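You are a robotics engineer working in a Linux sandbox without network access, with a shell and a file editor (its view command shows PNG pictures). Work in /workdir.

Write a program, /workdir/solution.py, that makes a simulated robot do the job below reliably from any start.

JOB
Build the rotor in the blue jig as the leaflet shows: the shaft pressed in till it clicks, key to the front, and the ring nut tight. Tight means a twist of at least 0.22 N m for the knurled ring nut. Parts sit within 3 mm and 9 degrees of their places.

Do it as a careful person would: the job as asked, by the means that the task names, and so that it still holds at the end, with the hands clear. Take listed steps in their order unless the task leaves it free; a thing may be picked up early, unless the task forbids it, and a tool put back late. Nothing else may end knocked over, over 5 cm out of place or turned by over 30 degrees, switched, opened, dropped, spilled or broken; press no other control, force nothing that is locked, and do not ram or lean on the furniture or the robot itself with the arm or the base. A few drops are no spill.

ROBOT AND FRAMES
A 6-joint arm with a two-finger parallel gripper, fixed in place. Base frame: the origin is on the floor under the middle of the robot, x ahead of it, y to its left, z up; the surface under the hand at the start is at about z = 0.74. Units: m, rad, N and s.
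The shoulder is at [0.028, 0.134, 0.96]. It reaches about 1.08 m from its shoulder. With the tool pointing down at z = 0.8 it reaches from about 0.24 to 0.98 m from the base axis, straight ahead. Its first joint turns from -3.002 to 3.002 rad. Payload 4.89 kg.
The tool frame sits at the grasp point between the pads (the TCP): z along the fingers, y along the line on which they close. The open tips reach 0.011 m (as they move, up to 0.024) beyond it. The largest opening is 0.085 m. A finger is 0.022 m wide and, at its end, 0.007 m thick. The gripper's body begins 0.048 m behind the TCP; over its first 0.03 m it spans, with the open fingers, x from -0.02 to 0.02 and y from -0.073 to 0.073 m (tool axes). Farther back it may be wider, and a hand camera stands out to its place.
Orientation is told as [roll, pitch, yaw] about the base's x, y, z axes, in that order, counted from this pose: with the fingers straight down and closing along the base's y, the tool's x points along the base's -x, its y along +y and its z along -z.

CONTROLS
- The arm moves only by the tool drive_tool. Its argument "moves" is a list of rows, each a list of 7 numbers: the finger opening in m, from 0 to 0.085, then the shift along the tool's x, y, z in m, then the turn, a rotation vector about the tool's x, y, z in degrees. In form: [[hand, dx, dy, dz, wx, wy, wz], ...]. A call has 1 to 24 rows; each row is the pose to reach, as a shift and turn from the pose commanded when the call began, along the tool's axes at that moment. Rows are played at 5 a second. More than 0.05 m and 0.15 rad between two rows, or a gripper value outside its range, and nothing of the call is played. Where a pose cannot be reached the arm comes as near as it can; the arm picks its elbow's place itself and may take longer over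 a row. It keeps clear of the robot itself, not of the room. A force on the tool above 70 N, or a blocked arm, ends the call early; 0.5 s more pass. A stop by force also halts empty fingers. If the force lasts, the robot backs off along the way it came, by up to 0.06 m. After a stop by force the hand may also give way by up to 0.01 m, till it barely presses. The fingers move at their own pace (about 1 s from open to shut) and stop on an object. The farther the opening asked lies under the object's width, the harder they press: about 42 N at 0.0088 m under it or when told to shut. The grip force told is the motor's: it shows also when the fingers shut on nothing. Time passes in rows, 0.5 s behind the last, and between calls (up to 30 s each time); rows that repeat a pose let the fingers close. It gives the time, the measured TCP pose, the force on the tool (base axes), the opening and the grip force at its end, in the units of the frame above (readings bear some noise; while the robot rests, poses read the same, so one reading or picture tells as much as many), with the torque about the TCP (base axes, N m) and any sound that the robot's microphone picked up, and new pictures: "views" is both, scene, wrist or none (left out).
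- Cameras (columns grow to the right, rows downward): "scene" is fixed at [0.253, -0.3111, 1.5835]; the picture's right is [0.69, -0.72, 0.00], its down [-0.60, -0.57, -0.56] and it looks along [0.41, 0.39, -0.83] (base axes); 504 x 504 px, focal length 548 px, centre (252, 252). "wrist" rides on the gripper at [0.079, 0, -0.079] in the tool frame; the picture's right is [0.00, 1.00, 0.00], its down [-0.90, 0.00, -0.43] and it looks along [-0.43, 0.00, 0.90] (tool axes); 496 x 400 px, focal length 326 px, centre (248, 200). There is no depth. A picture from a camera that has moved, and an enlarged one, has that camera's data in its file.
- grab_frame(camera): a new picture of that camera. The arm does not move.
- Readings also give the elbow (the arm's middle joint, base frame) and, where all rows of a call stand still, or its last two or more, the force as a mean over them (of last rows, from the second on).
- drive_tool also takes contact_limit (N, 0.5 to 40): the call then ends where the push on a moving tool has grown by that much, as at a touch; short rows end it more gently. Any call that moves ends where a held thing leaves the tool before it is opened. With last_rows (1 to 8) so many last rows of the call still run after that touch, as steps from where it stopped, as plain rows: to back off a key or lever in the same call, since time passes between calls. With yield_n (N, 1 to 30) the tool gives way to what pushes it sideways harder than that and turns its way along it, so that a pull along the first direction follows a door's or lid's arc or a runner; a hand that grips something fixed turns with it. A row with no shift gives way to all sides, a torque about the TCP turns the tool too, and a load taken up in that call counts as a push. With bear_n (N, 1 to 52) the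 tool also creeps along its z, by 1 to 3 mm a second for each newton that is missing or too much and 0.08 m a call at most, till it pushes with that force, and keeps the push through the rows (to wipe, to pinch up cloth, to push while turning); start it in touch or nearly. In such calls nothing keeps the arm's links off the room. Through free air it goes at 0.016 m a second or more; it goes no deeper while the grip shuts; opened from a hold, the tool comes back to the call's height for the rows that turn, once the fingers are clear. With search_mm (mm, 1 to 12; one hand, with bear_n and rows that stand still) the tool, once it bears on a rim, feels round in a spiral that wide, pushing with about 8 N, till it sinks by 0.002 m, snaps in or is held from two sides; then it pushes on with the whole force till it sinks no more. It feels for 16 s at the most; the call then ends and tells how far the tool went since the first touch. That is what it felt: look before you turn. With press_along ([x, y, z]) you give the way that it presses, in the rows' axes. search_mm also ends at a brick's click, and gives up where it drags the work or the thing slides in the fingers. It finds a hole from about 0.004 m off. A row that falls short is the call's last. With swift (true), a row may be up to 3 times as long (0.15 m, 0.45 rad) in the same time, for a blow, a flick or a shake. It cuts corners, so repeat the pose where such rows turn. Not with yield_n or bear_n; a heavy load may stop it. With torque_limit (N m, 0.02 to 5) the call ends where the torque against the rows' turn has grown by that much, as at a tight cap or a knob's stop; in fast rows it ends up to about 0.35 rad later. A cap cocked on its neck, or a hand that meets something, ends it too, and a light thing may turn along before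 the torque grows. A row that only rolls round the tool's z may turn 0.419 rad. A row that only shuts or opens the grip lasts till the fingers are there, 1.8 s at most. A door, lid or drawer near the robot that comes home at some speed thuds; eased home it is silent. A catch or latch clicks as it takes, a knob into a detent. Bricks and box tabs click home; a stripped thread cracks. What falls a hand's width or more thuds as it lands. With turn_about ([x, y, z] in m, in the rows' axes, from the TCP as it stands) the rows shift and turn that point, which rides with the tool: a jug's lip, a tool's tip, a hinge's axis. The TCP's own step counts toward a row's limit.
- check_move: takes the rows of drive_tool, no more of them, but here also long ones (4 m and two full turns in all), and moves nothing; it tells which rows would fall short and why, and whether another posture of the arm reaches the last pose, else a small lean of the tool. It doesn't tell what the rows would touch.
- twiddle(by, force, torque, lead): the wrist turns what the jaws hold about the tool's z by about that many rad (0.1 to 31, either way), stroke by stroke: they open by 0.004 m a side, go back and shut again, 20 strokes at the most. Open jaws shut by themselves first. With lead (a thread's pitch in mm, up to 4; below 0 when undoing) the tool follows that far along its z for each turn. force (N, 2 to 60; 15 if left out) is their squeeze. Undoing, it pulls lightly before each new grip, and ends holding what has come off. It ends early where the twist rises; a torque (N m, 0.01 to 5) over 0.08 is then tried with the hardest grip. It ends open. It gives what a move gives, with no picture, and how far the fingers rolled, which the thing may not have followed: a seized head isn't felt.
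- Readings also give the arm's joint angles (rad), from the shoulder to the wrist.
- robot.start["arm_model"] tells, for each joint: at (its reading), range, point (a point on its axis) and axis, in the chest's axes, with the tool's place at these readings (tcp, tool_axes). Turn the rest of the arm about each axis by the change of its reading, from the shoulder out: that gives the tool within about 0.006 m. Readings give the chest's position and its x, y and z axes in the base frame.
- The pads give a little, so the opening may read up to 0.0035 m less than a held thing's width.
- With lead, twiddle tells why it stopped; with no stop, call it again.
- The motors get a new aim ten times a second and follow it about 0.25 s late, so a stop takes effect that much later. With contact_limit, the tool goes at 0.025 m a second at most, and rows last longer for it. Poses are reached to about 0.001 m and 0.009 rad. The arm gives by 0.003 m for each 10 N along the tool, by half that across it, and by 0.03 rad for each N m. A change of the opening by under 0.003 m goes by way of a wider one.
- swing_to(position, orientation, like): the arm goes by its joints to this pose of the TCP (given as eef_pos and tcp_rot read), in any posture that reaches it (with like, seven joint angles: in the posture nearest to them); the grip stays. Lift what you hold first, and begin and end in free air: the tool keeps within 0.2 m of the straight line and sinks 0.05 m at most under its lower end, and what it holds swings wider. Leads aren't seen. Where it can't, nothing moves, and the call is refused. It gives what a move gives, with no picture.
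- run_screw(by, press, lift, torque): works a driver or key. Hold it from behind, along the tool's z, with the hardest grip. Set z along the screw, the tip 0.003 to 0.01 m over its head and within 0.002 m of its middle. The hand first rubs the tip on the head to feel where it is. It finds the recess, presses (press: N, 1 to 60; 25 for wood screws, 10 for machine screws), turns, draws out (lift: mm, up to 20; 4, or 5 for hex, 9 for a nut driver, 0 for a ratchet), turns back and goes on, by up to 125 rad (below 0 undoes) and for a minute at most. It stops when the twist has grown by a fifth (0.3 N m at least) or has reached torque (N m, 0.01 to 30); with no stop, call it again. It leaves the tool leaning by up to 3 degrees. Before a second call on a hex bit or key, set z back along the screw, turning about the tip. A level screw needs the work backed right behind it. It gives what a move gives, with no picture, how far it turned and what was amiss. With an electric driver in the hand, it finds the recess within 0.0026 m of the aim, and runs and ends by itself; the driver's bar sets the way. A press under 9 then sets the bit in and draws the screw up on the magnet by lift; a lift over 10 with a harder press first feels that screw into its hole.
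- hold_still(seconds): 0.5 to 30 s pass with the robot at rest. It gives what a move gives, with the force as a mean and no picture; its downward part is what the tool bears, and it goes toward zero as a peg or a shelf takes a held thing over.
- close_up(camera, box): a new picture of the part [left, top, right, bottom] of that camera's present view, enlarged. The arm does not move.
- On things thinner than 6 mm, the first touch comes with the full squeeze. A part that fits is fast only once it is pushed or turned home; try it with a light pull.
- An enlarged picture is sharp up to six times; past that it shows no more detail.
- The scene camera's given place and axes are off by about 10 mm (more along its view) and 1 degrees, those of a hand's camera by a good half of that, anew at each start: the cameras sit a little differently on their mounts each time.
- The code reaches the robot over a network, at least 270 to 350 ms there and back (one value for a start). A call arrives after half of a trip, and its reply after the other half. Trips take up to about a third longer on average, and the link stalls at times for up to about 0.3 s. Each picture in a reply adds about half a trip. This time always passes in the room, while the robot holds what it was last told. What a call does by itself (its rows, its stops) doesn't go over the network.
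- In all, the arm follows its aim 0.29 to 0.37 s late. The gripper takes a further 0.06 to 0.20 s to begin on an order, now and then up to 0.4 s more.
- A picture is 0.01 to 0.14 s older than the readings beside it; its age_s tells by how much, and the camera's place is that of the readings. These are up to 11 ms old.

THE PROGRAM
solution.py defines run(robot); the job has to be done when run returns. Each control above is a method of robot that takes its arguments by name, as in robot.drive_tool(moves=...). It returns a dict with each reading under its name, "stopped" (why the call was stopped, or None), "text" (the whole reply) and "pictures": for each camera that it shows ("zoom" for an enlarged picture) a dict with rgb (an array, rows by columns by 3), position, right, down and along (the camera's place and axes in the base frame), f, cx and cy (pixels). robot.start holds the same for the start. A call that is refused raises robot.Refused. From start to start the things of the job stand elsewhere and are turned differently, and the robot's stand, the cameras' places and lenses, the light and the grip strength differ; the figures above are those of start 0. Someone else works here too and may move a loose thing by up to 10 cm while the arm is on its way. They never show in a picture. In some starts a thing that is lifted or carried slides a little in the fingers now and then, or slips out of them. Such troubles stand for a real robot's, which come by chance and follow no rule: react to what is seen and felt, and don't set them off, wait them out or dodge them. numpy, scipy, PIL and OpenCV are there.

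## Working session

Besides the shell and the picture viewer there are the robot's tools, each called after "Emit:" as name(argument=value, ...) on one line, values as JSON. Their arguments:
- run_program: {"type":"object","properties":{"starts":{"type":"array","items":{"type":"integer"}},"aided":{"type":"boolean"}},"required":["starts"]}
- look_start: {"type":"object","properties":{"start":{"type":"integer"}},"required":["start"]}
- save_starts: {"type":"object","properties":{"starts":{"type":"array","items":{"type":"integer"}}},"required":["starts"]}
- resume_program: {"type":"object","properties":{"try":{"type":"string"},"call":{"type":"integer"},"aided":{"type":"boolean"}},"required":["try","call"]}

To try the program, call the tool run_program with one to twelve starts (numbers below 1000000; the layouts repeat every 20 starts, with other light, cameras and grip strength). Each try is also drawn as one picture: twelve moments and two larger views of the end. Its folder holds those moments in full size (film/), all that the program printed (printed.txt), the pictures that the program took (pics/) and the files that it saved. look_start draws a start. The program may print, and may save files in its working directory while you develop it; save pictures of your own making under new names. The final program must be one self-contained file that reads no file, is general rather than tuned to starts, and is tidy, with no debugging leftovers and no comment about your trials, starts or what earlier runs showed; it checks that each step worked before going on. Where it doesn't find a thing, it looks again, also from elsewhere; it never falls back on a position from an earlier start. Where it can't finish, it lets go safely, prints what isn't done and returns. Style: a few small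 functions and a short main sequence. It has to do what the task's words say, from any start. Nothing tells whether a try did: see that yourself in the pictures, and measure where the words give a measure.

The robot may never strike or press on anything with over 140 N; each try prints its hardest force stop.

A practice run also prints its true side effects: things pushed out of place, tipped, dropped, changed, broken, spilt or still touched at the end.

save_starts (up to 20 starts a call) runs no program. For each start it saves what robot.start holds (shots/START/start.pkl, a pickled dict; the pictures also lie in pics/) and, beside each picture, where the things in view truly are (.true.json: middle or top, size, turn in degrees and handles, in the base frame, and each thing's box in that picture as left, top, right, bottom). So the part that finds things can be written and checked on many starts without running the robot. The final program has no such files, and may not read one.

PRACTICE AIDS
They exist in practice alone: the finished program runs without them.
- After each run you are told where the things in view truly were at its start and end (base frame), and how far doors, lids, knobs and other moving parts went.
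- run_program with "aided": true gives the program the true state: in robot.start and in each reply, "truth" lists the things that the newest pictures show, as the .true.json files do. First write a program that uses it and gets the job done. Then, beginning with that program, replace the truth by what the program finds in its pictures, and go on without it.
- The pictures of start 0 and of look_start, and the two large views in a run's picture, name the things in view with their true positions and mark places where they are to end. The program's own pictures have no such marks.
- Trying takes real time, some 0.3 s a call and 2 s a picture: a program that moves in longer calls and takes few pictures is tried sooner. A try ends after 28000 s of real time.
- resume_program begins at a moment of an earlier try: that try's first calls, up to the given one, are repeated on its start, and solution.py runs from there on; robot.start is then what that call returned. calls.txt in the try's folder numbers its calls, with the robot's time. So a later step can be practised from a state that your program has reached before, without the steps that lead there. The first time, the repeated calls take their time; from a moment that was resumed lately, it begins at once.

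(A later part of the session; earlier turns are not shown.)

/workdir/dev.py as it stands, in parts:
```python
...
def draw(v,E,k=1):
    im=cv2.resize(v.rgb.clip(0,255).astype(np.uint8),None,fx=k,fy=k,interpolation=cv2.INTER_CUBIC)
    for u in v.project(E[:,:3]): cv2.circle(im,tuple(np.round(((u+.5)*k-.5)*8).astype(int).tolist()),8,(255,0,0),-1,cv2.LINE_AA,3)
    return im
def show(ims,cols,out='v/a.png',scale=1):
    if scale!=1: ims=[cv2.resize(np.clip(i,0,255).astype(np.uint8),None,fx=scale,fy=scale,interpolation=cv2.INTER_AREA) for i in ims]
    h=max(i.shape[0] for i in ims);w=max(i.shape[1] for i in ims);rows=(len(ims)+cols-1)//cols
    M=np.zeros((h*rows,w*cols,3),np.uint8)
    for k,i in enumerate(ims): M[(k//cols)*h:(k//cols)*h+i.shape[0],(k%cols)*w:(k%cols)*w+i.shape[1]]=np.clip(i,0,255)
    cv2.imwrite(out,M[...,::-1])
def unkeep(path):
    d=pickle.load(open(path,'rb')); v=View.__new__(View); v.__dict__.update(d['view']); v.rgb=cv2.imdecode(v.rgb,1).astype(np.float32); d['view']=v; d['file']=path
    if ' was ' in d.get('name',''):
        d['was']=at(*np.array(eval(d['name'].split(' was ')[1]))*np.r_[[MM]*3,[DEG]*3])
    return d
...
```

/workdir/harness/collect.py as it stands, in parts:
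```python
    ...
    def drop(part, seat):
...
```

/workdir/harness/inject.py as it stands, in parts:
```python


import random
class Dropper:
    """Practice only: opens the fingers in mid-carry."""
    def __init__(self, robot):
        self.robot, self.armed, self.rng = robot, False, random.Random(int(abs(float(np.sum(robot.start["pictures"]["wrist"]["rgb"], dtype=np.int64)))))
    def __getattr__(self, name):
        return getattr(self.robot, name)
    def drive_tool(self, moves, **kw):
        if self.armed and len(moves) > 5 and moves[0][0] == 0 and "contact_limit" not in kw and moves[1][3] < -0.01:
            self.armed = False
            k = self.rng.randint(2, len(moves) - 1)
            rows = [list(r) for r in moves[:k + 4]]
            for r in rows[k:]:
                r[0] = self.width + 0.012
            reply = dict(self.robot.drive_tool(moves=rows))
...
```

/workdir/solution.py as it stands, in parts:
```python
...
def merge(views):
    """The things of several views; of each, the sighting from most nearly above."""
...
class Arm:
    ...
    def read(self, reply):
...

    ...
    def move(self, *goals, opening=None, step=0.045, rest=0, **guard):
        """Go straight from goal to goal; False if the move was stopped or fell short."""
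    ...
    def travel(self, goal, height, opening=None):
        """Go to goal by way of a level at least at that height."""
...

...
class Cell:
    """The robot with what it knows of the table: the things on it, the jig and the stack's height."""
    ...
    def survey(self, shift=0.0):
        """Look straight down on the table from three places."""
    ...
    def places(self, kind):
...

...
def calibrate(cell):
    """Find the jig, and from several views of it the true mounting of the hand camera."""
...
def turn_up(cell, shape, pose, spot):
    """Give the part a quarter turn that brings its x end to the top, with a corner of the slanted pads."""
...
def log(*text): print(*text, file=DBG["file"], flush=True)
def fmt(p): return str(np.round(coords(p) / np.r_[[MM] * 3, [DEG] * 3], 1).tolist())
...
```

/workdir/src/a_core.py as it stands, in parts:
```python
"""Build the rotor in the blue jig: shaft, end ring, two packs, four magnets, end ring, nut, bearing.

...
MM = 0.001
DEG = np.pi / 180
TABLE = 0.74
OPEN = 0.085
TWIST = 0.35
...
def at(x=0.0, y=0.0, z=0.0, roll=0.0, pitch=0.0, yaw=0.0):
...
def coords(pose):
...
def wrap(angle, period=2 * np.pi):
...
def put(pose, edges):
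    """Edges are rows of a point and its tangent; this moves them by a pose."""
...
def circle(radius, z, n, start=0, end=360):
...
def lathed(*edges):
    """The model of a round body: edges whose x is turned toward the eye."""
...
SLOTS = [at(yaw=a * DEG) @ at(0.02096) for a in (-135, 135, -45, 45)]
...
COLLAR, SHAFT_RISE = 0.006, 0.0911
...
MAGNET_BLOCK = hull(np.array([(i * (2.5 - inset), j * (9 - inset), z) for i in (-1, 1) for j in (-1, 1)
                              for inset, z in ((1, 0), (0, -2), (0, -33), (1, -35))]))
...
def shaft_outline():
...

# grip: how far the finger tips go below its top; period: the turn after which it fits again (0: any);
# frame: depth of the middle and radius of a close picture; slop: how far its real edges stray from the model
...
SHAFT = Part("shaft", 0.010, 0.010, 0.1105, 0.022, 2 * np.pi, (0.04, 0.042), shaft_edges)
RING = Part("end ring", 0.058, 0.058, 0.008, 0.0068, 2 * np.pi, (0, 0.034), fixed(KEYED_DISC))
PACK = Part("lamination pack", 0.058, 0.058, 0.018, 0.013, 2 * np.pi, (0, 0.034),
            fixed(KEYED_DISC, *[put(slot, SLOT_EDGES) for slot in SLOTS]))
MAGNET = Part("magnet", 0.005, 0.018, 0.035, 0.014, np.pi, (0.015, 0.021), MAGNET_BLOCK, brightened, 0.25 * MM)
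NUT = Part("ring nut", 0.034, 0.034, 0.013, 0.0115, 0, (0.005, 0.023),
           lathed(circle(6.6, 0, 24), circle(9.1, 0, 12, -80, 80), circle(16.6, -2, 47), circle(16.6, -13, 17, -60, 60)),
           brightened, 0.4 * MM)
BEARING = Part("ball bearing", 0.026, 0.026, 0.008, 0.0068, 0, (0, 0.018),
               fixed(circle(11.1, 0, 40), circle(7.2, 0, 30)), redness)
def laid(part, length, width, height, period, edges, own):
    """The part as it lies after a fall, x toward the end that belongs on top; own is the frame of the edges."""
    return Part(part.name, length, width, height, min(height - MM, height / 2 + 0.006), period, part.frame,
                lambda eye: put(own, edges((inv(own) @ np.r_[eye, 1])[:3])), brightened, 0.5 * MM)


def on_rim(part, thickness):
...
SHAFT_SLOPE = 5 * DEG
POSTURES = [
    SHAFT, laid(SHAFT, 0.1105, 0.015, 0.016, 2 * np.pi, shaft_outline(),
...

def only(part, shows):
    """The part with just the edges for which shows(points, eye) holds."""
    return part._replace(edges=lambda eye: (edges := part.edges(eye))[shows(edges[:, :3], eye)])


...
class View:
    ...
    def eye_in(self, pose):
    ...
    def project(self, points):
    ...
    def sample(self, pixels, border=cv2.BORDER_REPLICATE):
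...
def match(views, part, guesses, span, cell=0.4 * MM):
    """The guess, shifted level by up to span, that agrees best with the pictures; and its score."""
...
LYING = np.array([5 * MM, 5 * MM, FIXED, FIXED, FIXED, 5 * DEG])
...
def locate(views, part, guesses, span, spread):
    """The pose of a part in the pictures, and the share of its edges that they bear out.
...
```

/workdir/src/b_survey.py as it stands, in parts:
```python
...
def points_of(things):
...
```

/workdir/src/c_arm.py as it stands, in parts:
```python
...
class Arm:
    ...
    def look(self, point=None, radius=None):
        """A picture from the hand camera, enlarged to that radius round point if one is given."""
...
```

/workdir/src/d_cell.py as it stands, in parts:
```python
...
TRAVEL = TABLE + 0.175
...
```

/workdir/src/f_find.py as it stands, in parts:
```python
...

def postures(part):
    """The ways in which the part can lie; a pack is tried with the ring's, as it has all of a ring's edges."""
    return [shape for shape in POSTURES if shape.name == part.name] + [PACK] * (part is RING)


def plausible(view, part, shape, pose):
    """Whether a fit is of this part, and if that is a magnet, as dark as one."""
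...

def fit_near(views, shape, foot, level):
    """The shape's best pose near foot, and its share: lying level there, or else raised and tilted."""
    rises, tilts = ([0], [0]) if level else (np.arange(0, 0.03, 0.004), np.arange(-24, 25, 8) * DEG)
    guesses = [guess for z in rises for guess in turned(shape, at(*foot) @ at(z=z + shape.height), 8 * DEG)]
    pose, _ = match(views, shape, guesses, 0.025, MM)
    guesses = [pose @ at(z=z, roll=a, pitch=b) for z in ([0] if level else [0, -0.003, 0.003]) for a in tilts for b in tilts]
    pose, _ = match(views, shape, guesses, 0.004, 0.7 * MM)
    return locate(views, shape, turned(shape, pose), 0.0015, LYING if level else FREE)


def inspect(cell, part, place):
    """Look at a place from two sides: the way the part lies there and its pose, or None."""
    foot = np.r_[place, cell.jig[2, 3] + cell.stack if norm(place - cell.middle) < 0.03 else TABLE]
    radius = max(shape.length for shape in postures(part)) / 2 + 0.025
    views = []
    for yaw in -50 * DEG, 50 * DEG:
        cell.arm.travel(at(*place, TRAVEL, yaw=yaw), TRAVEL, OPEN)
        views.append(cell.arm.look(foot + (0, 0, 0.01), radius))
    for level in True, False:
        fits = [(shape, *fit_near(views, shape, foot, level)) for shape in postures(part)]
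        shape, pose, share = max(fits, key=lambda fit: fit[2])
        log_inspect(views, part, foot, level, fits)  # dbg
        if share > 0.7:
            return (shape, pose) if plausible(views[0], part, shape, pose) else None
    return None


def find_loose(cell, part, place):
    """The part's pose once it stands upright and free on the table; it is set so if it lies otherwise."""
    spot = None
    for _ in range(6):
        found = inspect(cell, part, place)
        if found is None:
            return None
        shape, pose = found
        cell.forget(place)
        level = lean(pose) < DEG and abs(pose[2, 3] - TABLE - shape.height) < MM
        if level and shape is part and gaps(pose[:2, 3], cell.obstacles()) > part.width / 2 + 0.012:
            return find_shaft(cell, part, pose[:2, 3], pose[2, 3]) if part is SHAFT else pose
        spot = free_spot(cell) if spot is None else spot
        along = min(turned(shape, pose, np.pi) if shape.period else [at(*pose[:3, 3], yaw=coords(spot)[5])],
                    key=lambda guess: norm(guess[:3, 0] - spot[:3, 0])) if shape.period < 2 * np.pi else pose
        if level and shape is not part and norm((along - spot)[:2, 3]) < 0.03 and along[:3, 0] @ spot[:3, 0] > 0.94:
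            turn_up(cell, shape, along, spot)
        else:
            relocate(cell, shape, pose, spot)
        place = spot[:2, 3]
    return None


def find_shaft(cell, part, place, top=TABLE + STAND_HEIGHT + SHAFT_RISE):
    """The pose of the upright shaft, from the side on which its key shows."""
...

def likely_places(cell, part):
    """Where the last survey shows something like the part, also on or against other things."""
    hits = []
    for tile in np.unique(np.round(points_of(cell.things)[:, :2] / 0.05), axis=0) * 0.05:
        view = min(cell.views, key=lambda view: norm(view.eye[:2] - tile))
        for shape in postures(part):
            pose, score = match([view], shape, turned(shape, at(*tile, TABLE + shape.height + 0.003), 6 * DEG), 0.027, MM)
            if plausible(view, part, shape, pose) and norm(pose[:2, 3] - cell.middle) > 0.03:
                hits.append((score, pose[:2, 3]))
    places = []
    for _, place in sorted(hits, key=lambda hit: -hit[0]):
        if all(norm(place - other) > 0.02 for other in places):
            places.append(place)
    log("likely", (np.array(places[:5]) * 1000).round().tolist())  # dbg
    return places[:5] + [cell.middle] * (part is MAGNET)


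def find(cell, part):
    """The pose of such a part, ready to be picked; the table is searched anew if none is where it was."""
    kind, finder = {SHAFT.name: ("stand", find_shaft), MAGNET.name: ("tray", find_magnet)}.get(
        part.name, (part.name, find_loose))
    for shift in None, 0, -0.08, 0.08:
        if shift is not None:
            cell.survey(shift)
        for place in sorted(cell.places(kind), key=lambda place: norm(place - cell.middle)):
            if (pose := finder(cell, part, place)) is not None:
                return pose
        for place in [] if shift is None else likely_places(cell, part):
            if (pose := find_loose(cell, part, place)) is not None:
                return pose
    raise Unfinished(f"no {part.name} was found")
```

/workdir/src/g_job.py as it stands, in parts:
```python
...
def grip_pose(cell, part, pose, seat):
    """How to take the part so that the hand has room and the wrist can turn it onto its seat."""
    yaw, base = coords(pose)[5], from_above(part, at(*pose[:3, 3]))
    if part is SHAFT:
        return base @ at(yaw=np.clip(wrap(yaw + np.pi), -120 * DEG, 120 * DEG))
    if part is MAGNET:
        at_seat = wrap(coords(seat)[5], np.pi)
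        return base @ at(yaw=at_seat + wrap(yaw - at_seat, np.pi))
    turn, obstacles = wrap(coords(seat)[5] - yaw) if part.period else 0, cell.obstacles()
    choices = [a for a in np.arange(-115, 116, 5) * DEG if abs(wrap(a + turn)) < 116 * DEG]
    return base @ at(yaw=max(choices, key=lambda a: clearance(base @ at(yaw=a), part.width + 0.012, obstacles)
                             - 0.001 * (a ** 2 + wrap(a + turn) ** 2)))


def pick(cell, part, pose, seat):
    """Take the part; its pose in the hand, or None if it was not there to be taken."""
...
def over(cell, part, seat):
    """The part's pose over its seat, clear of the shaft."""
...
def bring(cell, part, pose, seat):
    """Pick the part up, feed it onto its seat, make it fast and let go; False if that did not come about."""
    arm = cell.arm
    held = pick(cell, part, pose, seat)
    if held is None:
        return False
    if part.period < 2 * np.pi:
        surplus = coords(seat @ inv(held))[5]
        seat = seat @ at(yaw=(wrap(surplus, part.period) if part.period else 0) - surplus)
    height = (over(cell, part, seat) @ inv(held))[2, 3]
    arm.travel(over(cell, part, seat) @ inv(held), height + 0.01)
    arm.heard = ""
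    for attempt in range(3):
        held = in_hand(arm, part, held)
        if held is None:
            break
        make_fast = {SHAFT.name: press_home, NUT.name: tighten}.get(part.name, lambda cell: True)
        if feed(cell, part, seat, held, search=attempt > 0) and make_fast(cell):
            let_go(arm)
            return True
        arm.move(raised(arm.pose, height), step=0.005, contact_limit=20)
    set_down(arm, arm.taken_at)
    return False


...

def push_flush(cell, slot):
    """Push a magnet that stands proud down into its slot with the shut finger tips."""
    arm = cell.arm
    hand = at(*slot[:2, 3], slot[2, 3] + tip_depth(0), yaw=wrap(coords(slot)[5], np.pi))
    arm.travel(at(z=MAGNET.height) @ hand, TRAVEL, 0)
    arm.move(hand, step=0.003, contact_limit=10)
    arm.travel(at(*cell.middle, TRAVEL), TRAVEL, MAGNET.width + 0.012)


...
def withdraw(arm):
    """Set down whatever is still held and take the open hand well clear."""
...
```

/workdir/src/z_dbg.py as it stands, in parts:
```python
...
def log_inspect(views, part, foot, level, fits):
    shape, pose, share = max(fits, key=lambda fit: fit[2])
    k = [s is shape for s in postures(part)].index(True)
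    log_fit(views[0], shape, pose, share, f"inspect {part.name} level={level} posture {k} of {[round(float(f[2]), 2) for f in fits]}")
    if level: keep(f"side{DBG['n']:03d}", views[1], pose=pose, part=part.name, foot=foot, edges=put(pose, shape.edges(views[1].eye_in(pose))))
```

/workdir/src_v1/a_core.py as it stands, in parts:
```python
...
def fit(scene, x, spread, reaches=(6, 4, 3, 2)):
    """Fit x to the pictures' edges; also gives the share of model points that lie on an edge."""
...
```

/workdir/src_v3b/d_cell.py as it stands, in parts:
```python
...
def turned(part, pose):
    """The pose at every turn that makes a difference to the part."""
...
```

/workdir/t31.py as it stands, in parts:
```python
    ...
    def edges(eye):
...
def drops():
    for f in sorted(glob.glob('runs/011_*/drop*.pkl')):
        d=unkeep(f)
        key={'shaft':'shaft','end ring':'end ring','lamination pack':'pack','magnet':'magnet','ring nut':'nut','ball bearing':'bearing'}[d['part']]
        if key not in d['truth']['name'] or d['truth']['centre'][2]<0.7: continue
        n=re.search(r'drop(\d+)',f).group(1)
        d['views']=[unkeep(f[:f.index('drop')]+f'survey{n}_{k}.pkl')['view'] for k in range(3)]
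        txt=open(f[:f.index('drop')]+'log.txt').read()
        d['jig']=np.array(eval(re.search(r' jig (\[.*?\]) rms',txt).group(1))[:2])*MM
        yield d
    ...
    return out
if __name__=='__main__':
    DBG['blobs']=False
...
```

```bash
cd /workdir && python3 - <<'E'
p='src/a_core.py'; s=open(p).read()
s=s.replace("DEG = np.pi / 180\n","DEG = np.pi / 180\nROUND = 1e-9\n")
s=s.replace("after which it fits again (0: any);","after which it fits again;")
s=s.replace("0.013, 0.0115, 0, (0.005","0.013, 0.0115, ROUND, (0.005").replace("0.008, 0.0068, 0, (0, 0.018)","0.008, 0.0068, ROUND, (0, 0.018)")
open(p,'w').write(s)
p='src/f_find.py'; s=open(p).read()
a=s.index("        along = min(turned"); b=s.index("            turn_up(")
s=s[:a]+'''        along = turned_toward(shape, pose, spot)
        if level and shape is not part and norm((along - spot)[:2, 3]) < 0.03 and along[:3, 0] @ spot[:3, 0] > 0.94:
'''+s[b:]
s=s.replace('''def postures(part):''','''def turned_toward(part, pose, other):
    """The pose, turned as near to the other's yaw as makes no difference to the part."""
    surplus = coords(pose)[5] - coords(other)[5]
    return pose @ at(yaw=wrap(surplus, part.period) - surplus)


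def postures(part):''')
open(p,'w').write(s)
p='src/g_job.py'; s=open(p).read()
s=s.replace("wrap(coords(seat)[5] - yaw) if part.period else 0, cell","wrap(coords(seat)[5] - yaw, part.period), cell")
s=s.replace('''    if part.period < 2 * np.pi:
        surplus = coords(seat @ inv(held))[5]
        seat = seat @ at(yaw=(wrap(surplus, part.period) if part.period else 0) - surplus)
''','''    seat = turned_toward(part, seat, held)
''')
open(p,'w').write(s)
E
cat > harness/recover.py <<'E'


def run(robot):
    robot = Dropper(robot)
    cell = Cell(robot)
    arm = cell.arm
    calibrate(cell)
    J = cell.jig
    seats = {SHAFT.name: J @ at(z=SHAFT_RISE), MAGNET.name: J @ at(z=0.049) @ SLOTS[0]}
    plan = robot.rng.choice([[SHAFT, MAGNET], [MAGNET, NUT], [NUT, RING], [PACK, SHAFT], [MAGNET, BEARING]])
    for part in plan:
        seat = seats.get(part.name, J @ at(z=0.02))
        try:
            pose = find(cell, part)
        except Unfinished:
            print("NOT FOUND", part.name); continue
        others = [p for p in cell.places(part.name) if norm(p - pose[:2, 3]) > 0.02]
        for k in range(3):
            try:
                held = pick(cell, part, pose, seat)
                if held is None:
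                    print("PICK FAILED", part.name)
                else:
                    robot.armed = True
                    goal = over(cell, part, turned_toward(part, seat, held)) @ inv(held) @ at(0.03, 0.06)
                    arm.travel(goal, goal[2, 3] + 0.01)
            except Slipped:
                pass
            robot.armed, arm.taken_at = False, None
            t0 = arm.reply["t"]
            pose = None
            for again in range(2):
                cell.survey()
                state = {t["name"] + str(t["centre"]): (np.round(np.array(t["centre"]) - np.r_[cell.middle, TABLE], 3).tolist(), t["tilt"]) for v in cell.views for t in v.truth if part.name.split()[-1] in t["name"] and (part is not RING or "end" in t["name"]) and not (part is MAGNET and t["centre"][2] == 0.761 and t["tilt"] == 0)}
                log("DROP", part.name, list(state.values()))
                try:
                    for place in cell.places("stand") if part is SHAFT else []:
                        pose = find_shaft(cell, part, place)
                    for place in likely_places(cell, part) if pose is None else []:
                        if all(norm(place - p) > 0.02 for p in others) and (pose := find_loose(cell, part, place)) is not None:
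                            break
                    break
                except Slipped:
                    log("SLIPPED"); arm.taken_at = None
            log("RESULT", part.name, None if pose is None else fmt(pose))
            print(part.name, list(state.values()), "->", None if pose is None else "ok", round(arm.reply["t"] - t0))
            if pose is None:
                break
    withdraw(arm)
E
cat src/*.py harness/inject.py harness/recover.py > solution.py && python3 -m py_compile solution.py
cat > t42.py <<'E'
from dev import *
# offline sanity: two-view fit on drop data (zoom from above + survey view), slot ridge, likely places
import re,types
def drops():
    for f in sorted(glob.glob('runs/011_*/drop*.pkl')):
        d=unkeep(f)
        key={'shaft':'shaft','end ring':'end ring','lamination pack':'pack','magnet':'magnet','ring nut':'nut','ball bearing':'bearing'}[d['part']]
        if key not in d['truth']['name'] or d['truth']['centre'][2]<0.7: continue
        n=re.search(r'drop(\d+)',f).group(1)
        d['views']=[unkeep(f[:f.index('drop')]+f'survey{n}_{k}.pkl')['view'] for k in range(3)]
        txt=open(f[:f.index('drop')]+'log.txt').read()
        d['jig']=np.array(eval(re.search(r' jig (\[.*?\]) rms',txt).group(1))[:2])*MM
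        yield d
P={p.name:p for p in (SHAFT,RING,PACK,MAGNET,NUT,BEARING)}
seen={}
if __name__=='__main__':
  for d in drops():
    t=d['truth']; c=np.array(t['centre']); part=P[d['part']]
    key=(d['part'],t['tilt'],round(c[2],3)); seen[key]=seen.get(key,0)+1
    if seen[key]>1: continue
    cell=types.SimpleNamespace(views=d['views'],things=merge(d['views'])[0],middle=d['jig'])
    t0=time.time(); pl=likely_places(cell,part); t1=time.time()
    rank=[k for k,p in enumerate(pl) if norm(p-c[:2])<0.015]
    out=[]
    for level in True,False:
        fits=[(k,*fit_near([d['view']],s,np.r_[c[:2]+0.006,TABLE],level)) for k,s in enumerate(postures(part))]
        out.append([round(float(f[2]),2) for f in fits])
    print(key,'rank',rank,'of',len(pl),out,'%.0fs %.0fs'%(t1-t0,time.time()-t1),flush=True)
E
timeout 560 python3 t42.py
```

```text
('shaft', 105, np.float64(0.758)) rank [] of 5 [[0.35, 0.75], [0.46, 0.79]] 9s 2s
('end ring', 0, np.float64(0.744)) rank [0] of 5 [[1.0, 0.2, 0.2], [1.0, 0.24, 0.59]] 9s 3s
('lamination pack', 0, np.float64(0.749)) rank [1] of 5 [[1.0, 0.18], [1.0, 0.45]] 9s 2s
('ring nut', 90, np.float64(0.757)) rank [0] of 5 [[0.35, 0.19, 0.75], [0.39, 0.32, 0.78]] 4s 2s
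('end ring', 18, np.float64(0.753)) rank [2] of 5 [[0.51, 0.37, 0.4], [0.99, 0.4, 0.54]] 7s 3s
('ball bearing', 0, np.float64(0.744)) rank [0] of 5 [[1.0, 0.57], [1.0, 0.66]] 3s 1s
('shaft', 95, np.float64(0.749)) rank [3] of 5 [[0.56, 0.87], [0.36, 0.87]] 7s 2s
('lamination pack', 13, np.float64(0.755)) rank [1] of 5 [[0.56, 0.31], [0.97, 0.58]] 8s 2s
('ring nut', 0, np.float64(0.746)) rank [1] of 5 [[0.88, 0.82, 0.3], [0.95, 0.82, 0.45]] 4s 1s
('lamination pack', 169, np.float64(0.754)) rank [0] of 5 [[0.59, 0.31], [0.96, 0.37]] 7s 2s
('end ring', 180, np.float64(0.744)) rank [0] of 5 [[0.99, 0.3, 0.28], [0.99, 0.36, 0.58]] 9s 3s
('ball bearing', 180, np.float64(0.744)) rank [0] of 5 [[1.0, 0.47], [1.0, 0.97]] 4s 1s
('end ring', 0, np.float64(0.782)) rank [] of 5 [[0.29, 0.35, 0.25], [0.92, 0.61, 0.59]] 9s 3s
('end ring', 15, np.float64(0.752)) rank [2] of 5 [[0.53, 0.24, 0.38], [1.0, 0.52, 0.55]] 9s 3s
('magnet', 90, np.float64(0.749)) rank [] of 6 [[0.45, 0.24, 0.39], [0.56, 0.49, 0.5]] 5s 2s
('magnet', 90, np.float64(0.746)) rank [2] of 6 [[0.31, 0.94, 0.27], [0.75, 0.96, 0.87]] 5s 2s
('magnet', 0, np.float64(0.81)) rank [] of 6 [[0.94, 0.51, 0.46], [0.77, 0.64, 0.66]] 6s 2s
('magnet', 180, np.float64(0.757)) rank [1] of 6 [[0.52, 0.45, 0.45], [0.52, 0.72, 0.69]] 6s 2s
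('ring nut', 153, np.float64(0.752)) rank [1] of 5 [[0.42, 0.55, 0.41], [0.7, 0.97, 0.48]] 2s 1s
('shaft', 0, np.float64(0.815)) rank [] of 5 [[0.54, 0.26], [0.78, 0.25]] 8s 2s
('end ring', 13, np.float64(0.834)) rank [] of 5 [[0.39, 0.4, 0.25], [0.4, 0.72, 0.35]] 8s 3s
('end ring', 170, np.float64(0.749)) rank [0] of 5 [[0.62, 0.35, 0.26], [0.96, 0.55, 0.55]] 8s 3s
('magnet', 11, np.float64(0.761)) rank [3] of 6 [[1.0, 0.5, 0.59], [1.0, 0.35, 0.78]] 5s 2s
('magnet', 90, np.float64(0.742)) rank [2] of 6 [[0.31, 0.71, 0.39], [0.68, 0.98, 0.4]] 5s 2s
('end ring', 0, np.float64(0.832)) rank [] of 5 [[0.29, 0.42, 0.2], [0.29, 0.37, 0.28]] 5s 3s
('ring nut', 180, np.float64(0.746)) rank [0] of 5 [[0.59, 0.89, 0.49], [0.75, 1.0, 0.52]] 3s 1s
('end ring', 14, np.float64(0.751)) rank [0] of 5 [[0.52, 0.29, 0.35], [1.0, 0.34, 0.55]] 9s 2s
('ball bearing', 0, np.float64(0.754)) rank [0] of 5 [[0.3, 0.39], [1.0, 0.45]] 3s 1s
```

```bash
cd /workdir && cat > t43.py <<'E'
from t42 import *
for d in drops():
    t=d['truth']; c=np.array(t['centre']); part=P[d['part']]
    if part not in (SHAFT,MAGNET) or c[2]>0.8: continue
    things=merge(d['views'])[0]; hits=[]
    for tile in np.unique(np.round(points_of(things)[:, :2] / 0.05), axis=0) * 0.05:
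        view = min(d['views'], key=lambda view: norm(view.eye[:2] - tile))
        for k,shape in enumerate(postures(part)):
            pose, score = match([view], shape, turned(shape, at(*tile, TABLE + shape.height + 0.003), 6 * DEG), 0.027, MM)
            if plausible(view, part, shape, pose) and norm(pose[:2, 3] - d['jig']) > 0.03: hits.append((score,k,pose[:2,3]))
    hits.sort(key=lambda h:-h[0])
    tr=[(k,round(float(s),2)) for s,k,p in hits if norm(p-c[:2])<0.015][:2]
    fa=[(k,round(float(s),2),((p-d['jig'])*1000).round().astype(int).tolist()) for s,k,p in hits if norm(p-c[:2])>0.015][:5]
    print(d['file'][14:-4],t['tilt'],((c-np.r_[d['jig'],TABLE])*1000).round().astype(int).tolist(),tr,fa)
E
timeout 560 python3 t43.py
```

```text
10/drop04_0 105 [96, 102, 18] [(1, 0.51), (1, 0.43)] [(0, 0.58, [-129, 149]), (0, 0.56, [54, -197]), (0, 0.56, [66, 198]), (0, 0.55, [136, 142]), (0, 0.55, [70, 169])]
11/drop04_0 95 [-128, 34, 9] [(1, 0.59), (1, 0.58)] [(0, 0.65, [55, -304]), (0, 0.6, [44, -286]), (0, 0.59, [43, -125]), (0, 0.57, [76, 192]), (0, 0.55, [-150, 33])]
13/drop04_0 90 [101, -256, 9] [(2, 0.55), (2, 0.5)] [(0, 0.73, [61, -192]), (0, 0.71, [61, -148]), (0, 0.66, [60, -238]), (0, 0.62, [40, -251]), (0, 0.61, [40, -164])]
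13/drop06_0 90 [-114, -301, 6] [(1, 0.72), (2, 0.51)] [(0, 0.75, [61, -148]), (0, 0.74, [61, -192]), (0, 0.61, [39, -255]), (2, 0.59, [41, -159]), (2, 0.57, [40, -265])]
13/drop10_0 180 [34, -190, 17] [(0, 0.67), (2, 0.63)] [(1, 0.72, [-114, -302]), (0, 0.63, [40, -167]), (0, 0.62, [40, -253]), (0, 0.61, [40, -263]), (2, 0.61, [41, -167])]
15/drop04_0 95 [-77, 80, 9] [(1, 0.53), (0, 0.51)] [(0, 0.6, [42, -114]), (0, 0.59, [42, -124]), (0, 0.58, [55, -242]), (0, 0.56, [-103, -240]), (0, 0.56, [54, -279])]
16/drop05_0 11 [60, -285, 21] [(0, 0.64)] [(0, 0.8, [61, -147]), (0, 0.75, [61, -192]), (0, 0.67, [61, -237]), (2, 0.6, [60, -190]), (0, 0.58, [82, 168])]
16/drop07_0 90 [-179, -194, 2] [(1, 0.76), (2, 0.45)] [(0, 0.79, [61, -191]), (0, 0.78, [62, -148]), (0, 0.67, [59, -241]), (0, 0.6, [90, 191]), (1, 0.57, [84, 197])]
```

```bash
cd /workdir && python3 - <<'E'
p='src/f_find.py'; s=open(p).read()
a=s.index("def likely_places("); b=s.index("def find(")
s=s[:a]+'''def likely_places(cell, part):
    """Where the last survey shows something like the part, also on or against other things."""
    tiles = np.unique(np.round(points_of(cell.things)[:, :2] / 0.05), axis=0) * 0.05
    ranked, places = [], []
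    for shape in POSTURES[part.name]:
        hits = []
        for tile in tiles:
            view = min(cell.views, key=lambda view: norm(view.eye[:2] - tile))
            guesses = turned(shape, at(*tile, TABLE + shape.height + 0.003), 6 * DEG)
            pose, score = match([view], shape, guesses, 0.027, MM)
            if norm(pose[:2, 3] - cell.middle) > 0.03 and (part is not MAGNET or is_dark(view, shape, pose)):
                hits.append((score, pose[:2, 3]))
        ranked += enumerate(place for _, place in sorted(hits, key=lambda hit: -hit[0]))
    for _, place in sorted(ranked, key=lambda hit: hit[0]):
        if len(places) < 8 and all(norm(place - other) > 0.02 for other in places):
            places.append(place)
    log("likely", (np.array(places) * 1000).round().tolist())  # dbg
    return places + [cell.middle] * (part is MAGNET)


'''+s[b:]
a=s.index("def postures("); b=s.index("def fit_near(")
s=s[:a]+'''def is_dark(view, shape, pose):
    """Whether what lies within the outline is no brighter than the table."""
    points = put(pose, shape.edges(view.eye_in(pose)))[:, :3]
    inside = view.sample(view.project(0.65 * points + 0.35 * points.mean(0))[None])
    return np.median(inside.max(2)) < 1.1 * np.median(view.rgb[..., 1])


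'''+s[b:]
a=s.index("def inspect("); b=s.index("def find_loose(")
s=s[:a]+'''def inspect(cell, part, place):
    """Look at a place from two sides: the way the part lies there and its pose, or None.

    A pack has all the edges of an end ring, so it is fitted as well when a ring is sought.
    """
    shapes, views = POSTURES[part.name] + [PACK] * (part is RING), []
    foot = np.r_[place, cell.jig[2, 3] + cell.stack if norm(place - cell.middle) < 0.03 else TABLE]
    for yaw in -50 * DEG, 50 * DEG:
        cell.arm.travel(at(*place, TRAVEL, yaw=yaw), TRAVEL, OPEN)
        views.append(cell.arm.look(foot + (0, 0, 0.01), max(shape.length for shape in shapes) / 2 + 0.025))
    for level in True, False:
        fits = [(shape, *fit_near(views, shape, foot, level)) for shape in shapes]
        shape, pose, share = max(fits, key=lambda fit: fit[2])
        log_inspect(views, part, foot, level, fits)  # dbg
        if share > 0.7:
            genuine = shape.name == part.name and (part is not MAGNET or is_dark(views[0], shape, pose))
            return (shape, pose) if genuine else None
    return None


'''+s[b:]
open(p,'w').write(s)
p='src/a_core.py'; s=open(p).read()
a=s.index("POSTURES = ["); b=s.index("def only(")
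s=s[:a]+'''FLIPPED_NUT = NUT._replace(edges=lathed(circle(6.1, 0, 24), circle(16.6, 0, 47), circle(16.6, -11, 17, -60, 60)))
POSTURES = {
    SHAFT.name: [laid(SHAFT, 0.1105, 0.015, 0.016, 2 * np.pi, shaft_outline(),
                      at(z=-0.007, pitch=90 * DEG + SHAFT_SLOPE) @ at(z=0.0555)), SHAFT],
    MAGNET.name: [laid(MAGNET, 0.035, 0.018, 0.005, np.pi, MAGNET_BLOCK, at(0.0175, 0, -0.0025, pitch=90 * DEG)),
                  laid(MAGNET, 0.035, 0.005, 0.018, np.pi, MAGNET_BLOCK, at(0.0175, 0, -0.009, 90 * DEG, 0, 90 * DEG)
                       @ at(yaw=0)), MAGNET],
    NUT.name: [NUT, FLIPPED_NUT, on_rim(NUT, 0.011)],
    **{part.name: [part, on_rim(part, part.height)] for part in (RING, PACK, BEARING)}}


'''.replace("at(0.0175, 0, -0.009, 90 * DEG, 0, 90 * DEG)\n                       @ at(yaw=0)), MAGNET],","at(0.0175, 0, -0.009, 90 * DEG, 0, 90 * DEG)),\n                  MAGNET],")+s[b:]
open(p,'w').write(s)
p='src/z_dbg.py'; s=open(p).read()
s=s.replace("[s is shape for s in postures(part)]","[f[0] is shape for f in fits]")
open(p,'w').write(s)
E
sed -i 's/postures(part)/POSTURES[part.name]/' t42.py t43.py
cat > t44.py <<'E'
from t42 import *
print((at(0,0,0,90*DEG,0,90*DEG)).round(2), (at(pitch=90*DEG)@at(yaw=90*DEG)).round(2))
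ims=[]
for d in drops():
    t=d['truth']; c=np.array(t['centre']); part=P[d['part']]
    if part not in (SHAFT,MAGNET) or c[2]>0.8 or t['tilt']<80 or t['tilt']>110: continue
    fits=[(s,*fit_near([d['view']],s,np.r_[c[:2]+0.006,TABLE],True)) for s in POSTURES[part.name]]
    s,pose,sh=max(fits,key=lambda f:f[2]); print(sh)
    ims.append(draw(d['view'],put(pose,s.edges(d['view'].eye_in(pose)))))
show(ims,3)
E
python3 t44.py
```

```text
[[ 0. -0.  1.  0.]
 [ 1.  0. -0.  0.]
 [ 0.  1.  0.  0.]
 [ 0.  0.  0.  1.]] [[ 0. -0.  1.  0.]
 [ 1.  0.  0.  0.]
 [-0.  1.  0.  0.]
 [ 0.  0.  0.  1.]]
0.7521367521367521
0.8717948717948718
0.4537037037037037
0.9411764705882353
0.8888888888888888
0.7058823529411765
```

View /workdir/v/a.png

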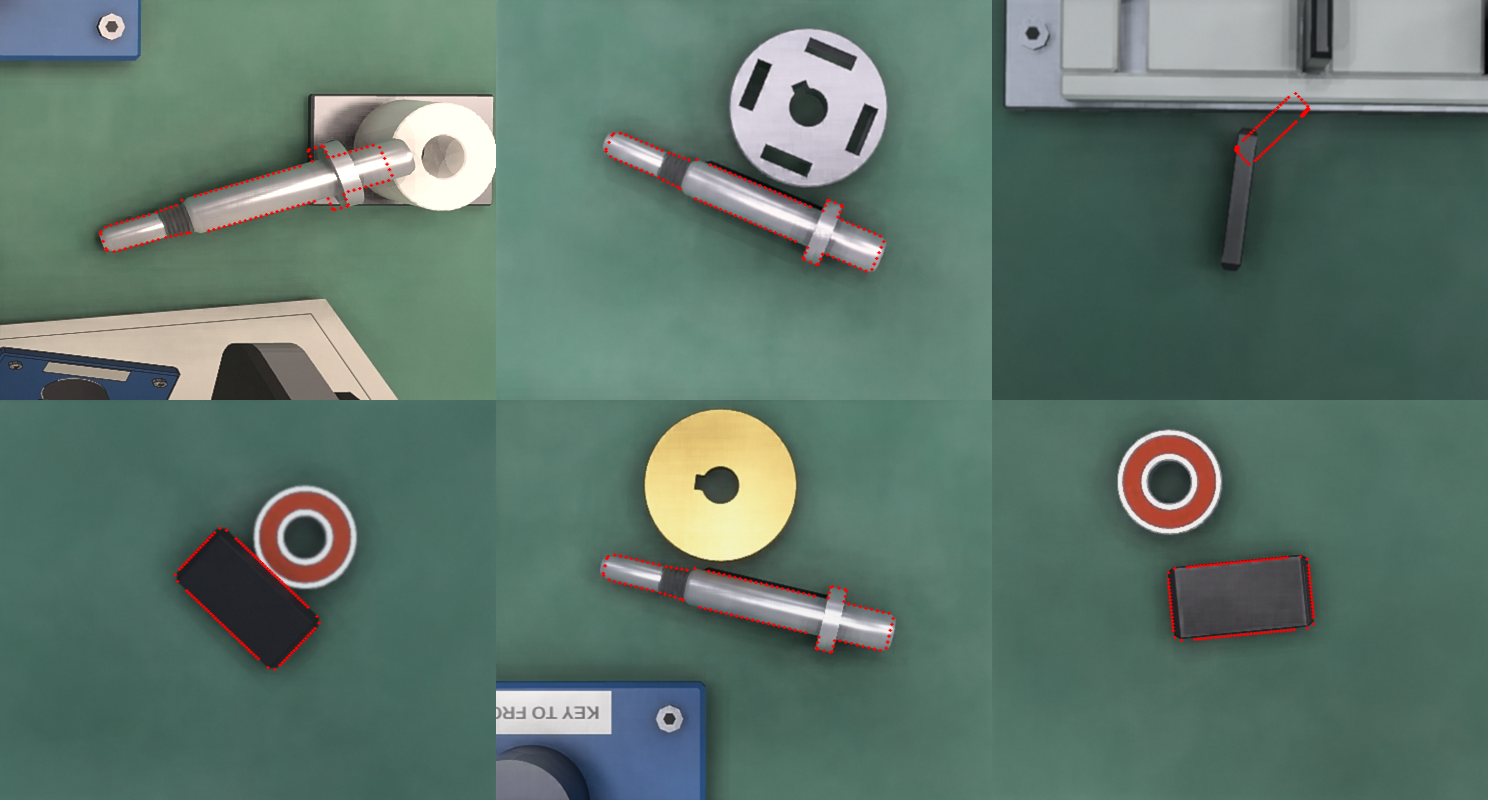

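```bash
cd /workdir && cat > t45.py <<'E'
from t42 import *
ims=[]
for d in drops():
    t=d['truth']; c=np.array(t['centre']); part=P[d['part']]
    if part not in (SHAFT,MAGNET,NUT) or c[2]>0.8 or t['tilt']<80 or t['tilt']>110: continue
    r=[]
    for tone in brightened,plain:
        fits=[(s,*fit_near([d['view']],s._replace(tone=tone),np.r_[c[:2]+0.006,TABLE],True)) for s in POSTURES[part.name]]
        r.append([round(float(f[2]),2) for f in fits])
    print(d['file'][14:],part.name,r)
    if d['file'].endswith('16/drop07_0.pkl'):
        print(t)
        s,pose,sh=max(fits,key=lambda f:f[2]); v=d['view']
        for ax in 0,1:
            xs=np.arange(-20,20.1,0.25)
            p=np.array([pose@np.r_[np.roll([x*MM,0],ax),-0.0005,1] for x in xs])[:,:3]
            g=v.sample(v.project(p)[None])[0]
            e=17.5 if ax==0 else 9
            print([(float(x),int(a[1])) for x,a in zip(xs,g) if abs(abs(x)-e+0.7)<1.8])
E
python3 t45.py
```

```text
10/drop04_0.pkl shaft [[0.75, 0.24], [0.77, 0.35]]
10/drop10_0.pkl ring nut [[0.35, 0.19, 0.75], [0.32, 0.4, 0.75]]
11/drop04_0.pkl shaft [[0.87, 0.35], [0.87, 0.56]]
13/drop04_0.pkl magnet [[0.24, 0.39, 0.45], [0.26, 0.39, 0.44]]
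13/drop06_0.pkl magnet [[0.94, 0.27, 0.31], [0.94, 0.35, 0.31]]
15/drop04_0.pkl shaft [[0.89, 0.27], [0.89, 0.25]]
15/drop22_0.pkl ring nut [[0.21, 0.2, 0.92], [0.22, 0.18, 0.92]]
16/drop07_0.pkl magnet [[0.71, 0.39, 0.31], [0.72, 0.53, 0.32]]
{'name': 'magnet block', 'centre': [0.5, -0.154, 0.742], 'size': [0.005, 0.018, 0.035], 'yaw': 125.0, 'tilt': 90, 'foot_top_z': [0.74, 0.745]}
[(-18.5, 71), (-18.25, 70), (-18.0, 68), (-17.75, 65), (-17.5, 54), (-17.25, 33), (-17.0, 31), (-16.75, 32), (-16.5, 32), (-16.25, 32), (-16.0, 38), (-15.75, 58), (-15.5, 79), (-15.25, 79), (15.25, 84), (15.5, 76), (15.75, 55), (16.0, 52), (16.25, 52), (16.5, 45), (16.75, 42), (17.0, 38), (17.25, 42), (17.5, 64), (17.75, 77), (18.0, 80), (18.25, 81), (18.5, 83)]
[(-10.0, 75), (-9.75, 72), (-9.5, 71), (-9.25, 70), (-9.0, 70), (-8.75, 62), (-8.5, 33), (-8.25, 42), (-8.0, 68), (-7.75, 68), (-7.5, 64), (-7.25, 63), (-7.0, 64), (-6.75, 65), (6.75, 80), (7.0, 80), (7.25, 79), (7.5, 80), (7.75, 81), (8.0, 83), (8.25, 87), (8.5, 87), (8.75, 81), (9.0, 60), (9.25, 50), (9.5, 70), (9.75, 76), (10.0, 77)]
9/drop22_0.pkl ring nut [[0.27, 0.25, 0.77], [0.29, 0.31, 0.77]]
```

```bash
cd /workdir && cat > t46.py <<'E'
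from t42 import *
d=unkeep('runs/011_start13/drop04_0.pkl'); v=d['view']; c=np.array(d['truth']['centre']); print(d['truth'])
s=POSTURES['magnet'][1]
for tone in brightened, plain:
  for cell in 1,0.7,0.4:
    for span in 0.004,0.025:
        pose,sc=match([v],s._replace(tone=tone),turned(s,at(*c[:2],TABLE+s.height),8*DEG),span,cell*MM)
        print(tone.__name__,cell,span,fmt(pose),round(sc,2),round(locate([v],s,turned(s,pose),0.0015,LYING)[1],2))
E
python3 t46.py
```

```text
{'name': 'magnet block', 'centre': [0.781, -0.216, 0.749], 'size': [0.005, 0.018, 0.035], 'yaw': -97.0, 'tilt': 90, 'foot_top_z': [0.74, 0.758]}
brightened 1 0.004 [782.0, -216.0, 758.0, 0.0, 0.0, 176.0] 0.63 0.99
brightened 1 0.025 [782.0, -216.0, 758.0, 0.0, 0.0, 176.0] 0.63 0.99
brightened 0.7 0.004 [782.4, -216.0, 758.0, 0.0, 0.0, 176.0] 0.56 0.99
brightened 0.7 0.025 [759.3, -240.5, 758.0, 0.0, 0.0, 88.0] 0.56 0.33
brightened 0.4 0.004 [779.0, -216.0, 758.0, 0.0, 0.0, 176.0] 0.5 0.63
brightened 0.4 0.025 [759.4, -240.8, 758.0, 0.0, 0.0, 88.0] 0.51 0.32
plain 1 0.004 [782.0, -216.0, 758.0, 0.0, 0.0, 176.0] 0.72 0.99
plain 1 0.025 [782.0, -216.0, 758.0, 0.0, 0.0, 176.0] 0.72 0.99
plain 0.7 0.004 [782.4, -216.0, 758.0, 0.0, 0.0, 176.0] 0.64 0.99
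plain 0.7 0.025 [759.3, -240.5, 758.0, 0.0, 0.0, 88.0] 0.67 0.33
plain 0.4 0.004 [779.0, -216.0, 758.0, 0.0, 0.0, 176.0] 0.57 0.63
plain 0.4 0.025 [759.4, -240.8, 758.0, 0.0, 0.0, 88.0] 0.62 0.32
```

```bash
cd /workdir && cat > t47.py <<'E'
from t42 import *
def dimmed(rgb): return np.minimum(rgb,1.1*np.median(rgb[...,1]))
for d in drops():
    t=d['truth']; c=np.array(t['centre']); part=P[d['part']]
    if part not in (MAGNET,) or c[2]>0.8: continue
    things=merge(d['views'])[0]
    for tone in brightened,plain,dimmed:
      out=[]
      for k,shape in enumerate(POSTURES[part.name]):
        hits=[];shape=shape._replace(tone=tone,slop=0.7*MM)
        for tile in np.unique(np.round(points_of(things)[:, :2] / 0.05), axis=0) * 0.05:
            view = min(d['views'], key=lambda view: norm(view.eye[:2] - tile))
            pose, score = match([view], shape, turned(shape, at(*tile, TABLE + shape.height + 0.003), 6 * DEG), 0.027, MM)
            if is_dark(view, shape, pose) and norm(pose[:2, 3] - d['jig']) > 0.03: hits.append((score,pose[:2,3]))
        hits.sort(key=lambda h:-h[0])
        tr=[(i,round(float(s),2)) for i,(s,p) in enumerate(hits) if norm(p-c[:2])<0.008][:1]
        fa=[round(float(s),2) for s,p in hits if norm(p-c[:2])>0.015][:3]
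        out.append((tr,fa,round(float(fit_near([d['view']],shape,np.r_[c[:2]+0.006,TABLE],True)[1]),2)))
      print(d['file'][14:-4],t['tilt'],c[2],tone.__name__,out)
E
python3 t47.py
```

```text
13/drop04_0 90 0.749 brightened [([], [0.4, 0.39, 0.33], 0.39), ([(2, 0.55)], [0.57, 0.55, 0.53], 0.4), ([(12, 0.42)], [0.73, 0.71, 0.66], 0.52)]
13/drop04_0 90 0.749 plain [([], [0.5, 0.48, 0.47], 0.28), ([(2, 0.66)], [0.7, 0.66, 0.65], 0.4), ([(12, 0.52)], [0.81, 0.79, 0.73], 0.48)]
13/drop04_0 90 0.749 dimmed [([], [0.49, 0.47, 0.45], 0.28), ([(0, 0.66)], [0.64, 0.63, 0.61], 0.42), ([(14, 0.52)], [0.75, 0.72, 0.7], 0.8)]
13/drop06_0 90 0.746 brightened [([(0, 0.72)], [0.4, 0.39, 0.37], 0.94), ([(5, 0.48)], [0.55, 0.54, 0.5], 0.46), ([], [0.75, 0.74, 0.61], 0.44)]
13/drop06_0 90 0.746 plain [([(0, 0.81)], [0.48, 0.47, 0.45], 0.94), ([(5, 0.55)], [0.65, 0.62, 0.62], 0.44), ([], [0.82, 0.81, 0.72], 0.45)]
13/drop06_0 90 0.746 dimmed [([(0, 0.81)], [0.47, 0.47, 0.45], 0.95), ([(14, 0.55)], [0.65, 0.63, 0.62], 0.44), ([], [0.78, 0.72, 0.62], 0.62)]
13/drop10_0 180 0.757 brightened [([], [0.72, 0.41, 0.39], 0.41), ([(0, 0.63)], [0.53, 0.5, 0.49], 0.5), ([(0, 0.67)], [0.63, 0.62, 0.61], 0.83)]
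13/drop10_0 180 0.757 plain [([], [0.8, 0.49, 0.46], 0.37), ([], [0.69, 0.65, 0.63], 0.61), ([(0, 0.75)], [0.73, 0.73, 0.73], 0.83)]
13/drop10_0 180 0.757 dimmed [([(5, 0.44)], [0.81, 0.49, 0.47], 0.39), ([(0, 0.69)], [0.65, 0.64, 0.63], 0.54), ([(0, 0.74)], [0.64, 0.63, 0.61], 0.87)]
16/drop05_0 11 0.761 brightened [([], [0.58, 0.39, 0.38], 0.65), ([], [0.6, 0.49, 0.49], 0.51), ([(3, 0.64)], [0.8, 0.75, 0.67], 1.0)]
16/drop05_0 11 0.761 plain [([], [0.67, 0.48, 0.48], 0.41), ([], [0.62, 0.62, 0.58], 0.51), ([(3, 0.72)], [0.87, 0.81, 0.73], 1.0)]
16/drop05_0 11 0.761 dimmed [([], [0.48, 0.48, 0.43], 0.56), ([], [0.62, 0.61, 0.61], 0.43), ([(2, 0.71)], [0.84, 0.77, 0.68], 1.0)]
16/drop07_0 90 0.742 brightened [([(0, 0.76)], [0.57, 0.52, 0.45], 0.78), ([(6, 0.45)], [0.54, 0.53, 0.49], 0.42), ([], [0.79, 0.78, 0.67], 0.57)]
16/drop07_0 90 0.742 plain [([(0, 0.84)], [0.67, 0.46, 0.44], 0.73), ([(6, 0.51)], [0.64, 0.6, 0.59], 0.49), ([], [0.86, 0.86, 0.75], 0.54)]
16/drop07_0 90 0.742 dimmed [([(0, 0.84)], [0.54, 0.5, 0.46], 0.73), ([(15, 0.51)], [0.63, 0.62, 0.58], 0.53), ([], [0.83, 0.78, 0.66], 0.59)]
```

```bash
cd /workdir && python3 - <<'E'
p='src/a_core.py'; s=open(p).read()
s=s.replace("[:3])), brightened, 0.5 * MM)","[:3])), slop=0.5 * MM)")
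open(p,'w').write(s)
p='src/f_find.py'; s=open(p).read()
s=s.replace("match(views, shape, guesses, 0.025, MM)","match(views, shape, guesses, 0.015, MM)")
s=s.replace("    return places + [cell.middle] * (part is MAGNET)","    return places")
s=s.replace("/ 2 + 0.025))","/ 2 + 0.02))")
open(p,'w').write(s)
p='src/g_job.py'; s=open(p).read()
s=s.replace('''            push_flush(cell, slot)
            flush''','''            if find_loose(cell, MAGNET, slot[:2, 3]) is None:
                push_flush(cell, slot)
            cell.arm.travel(at(*cell.middle, TRAVEL), TRAVEL, MAGNET.width + 0.012)
            flush''')
s=s.replace('''    arm.move(hand, step=0.003, contact_limit=10)
    arm.travel(at(*cell.middle, TRAVEL), TRAVEL, MAGNET.width + 0.012)
''','''    arm.move(hand, step=0.003, contact_limit=10)
''')
open(p,'w').write(s)
E
cat src/*.py harness/inject.py harness/recover.py > solution.py && python3 -m py_compile solution.py
```

```text
(no output)
```

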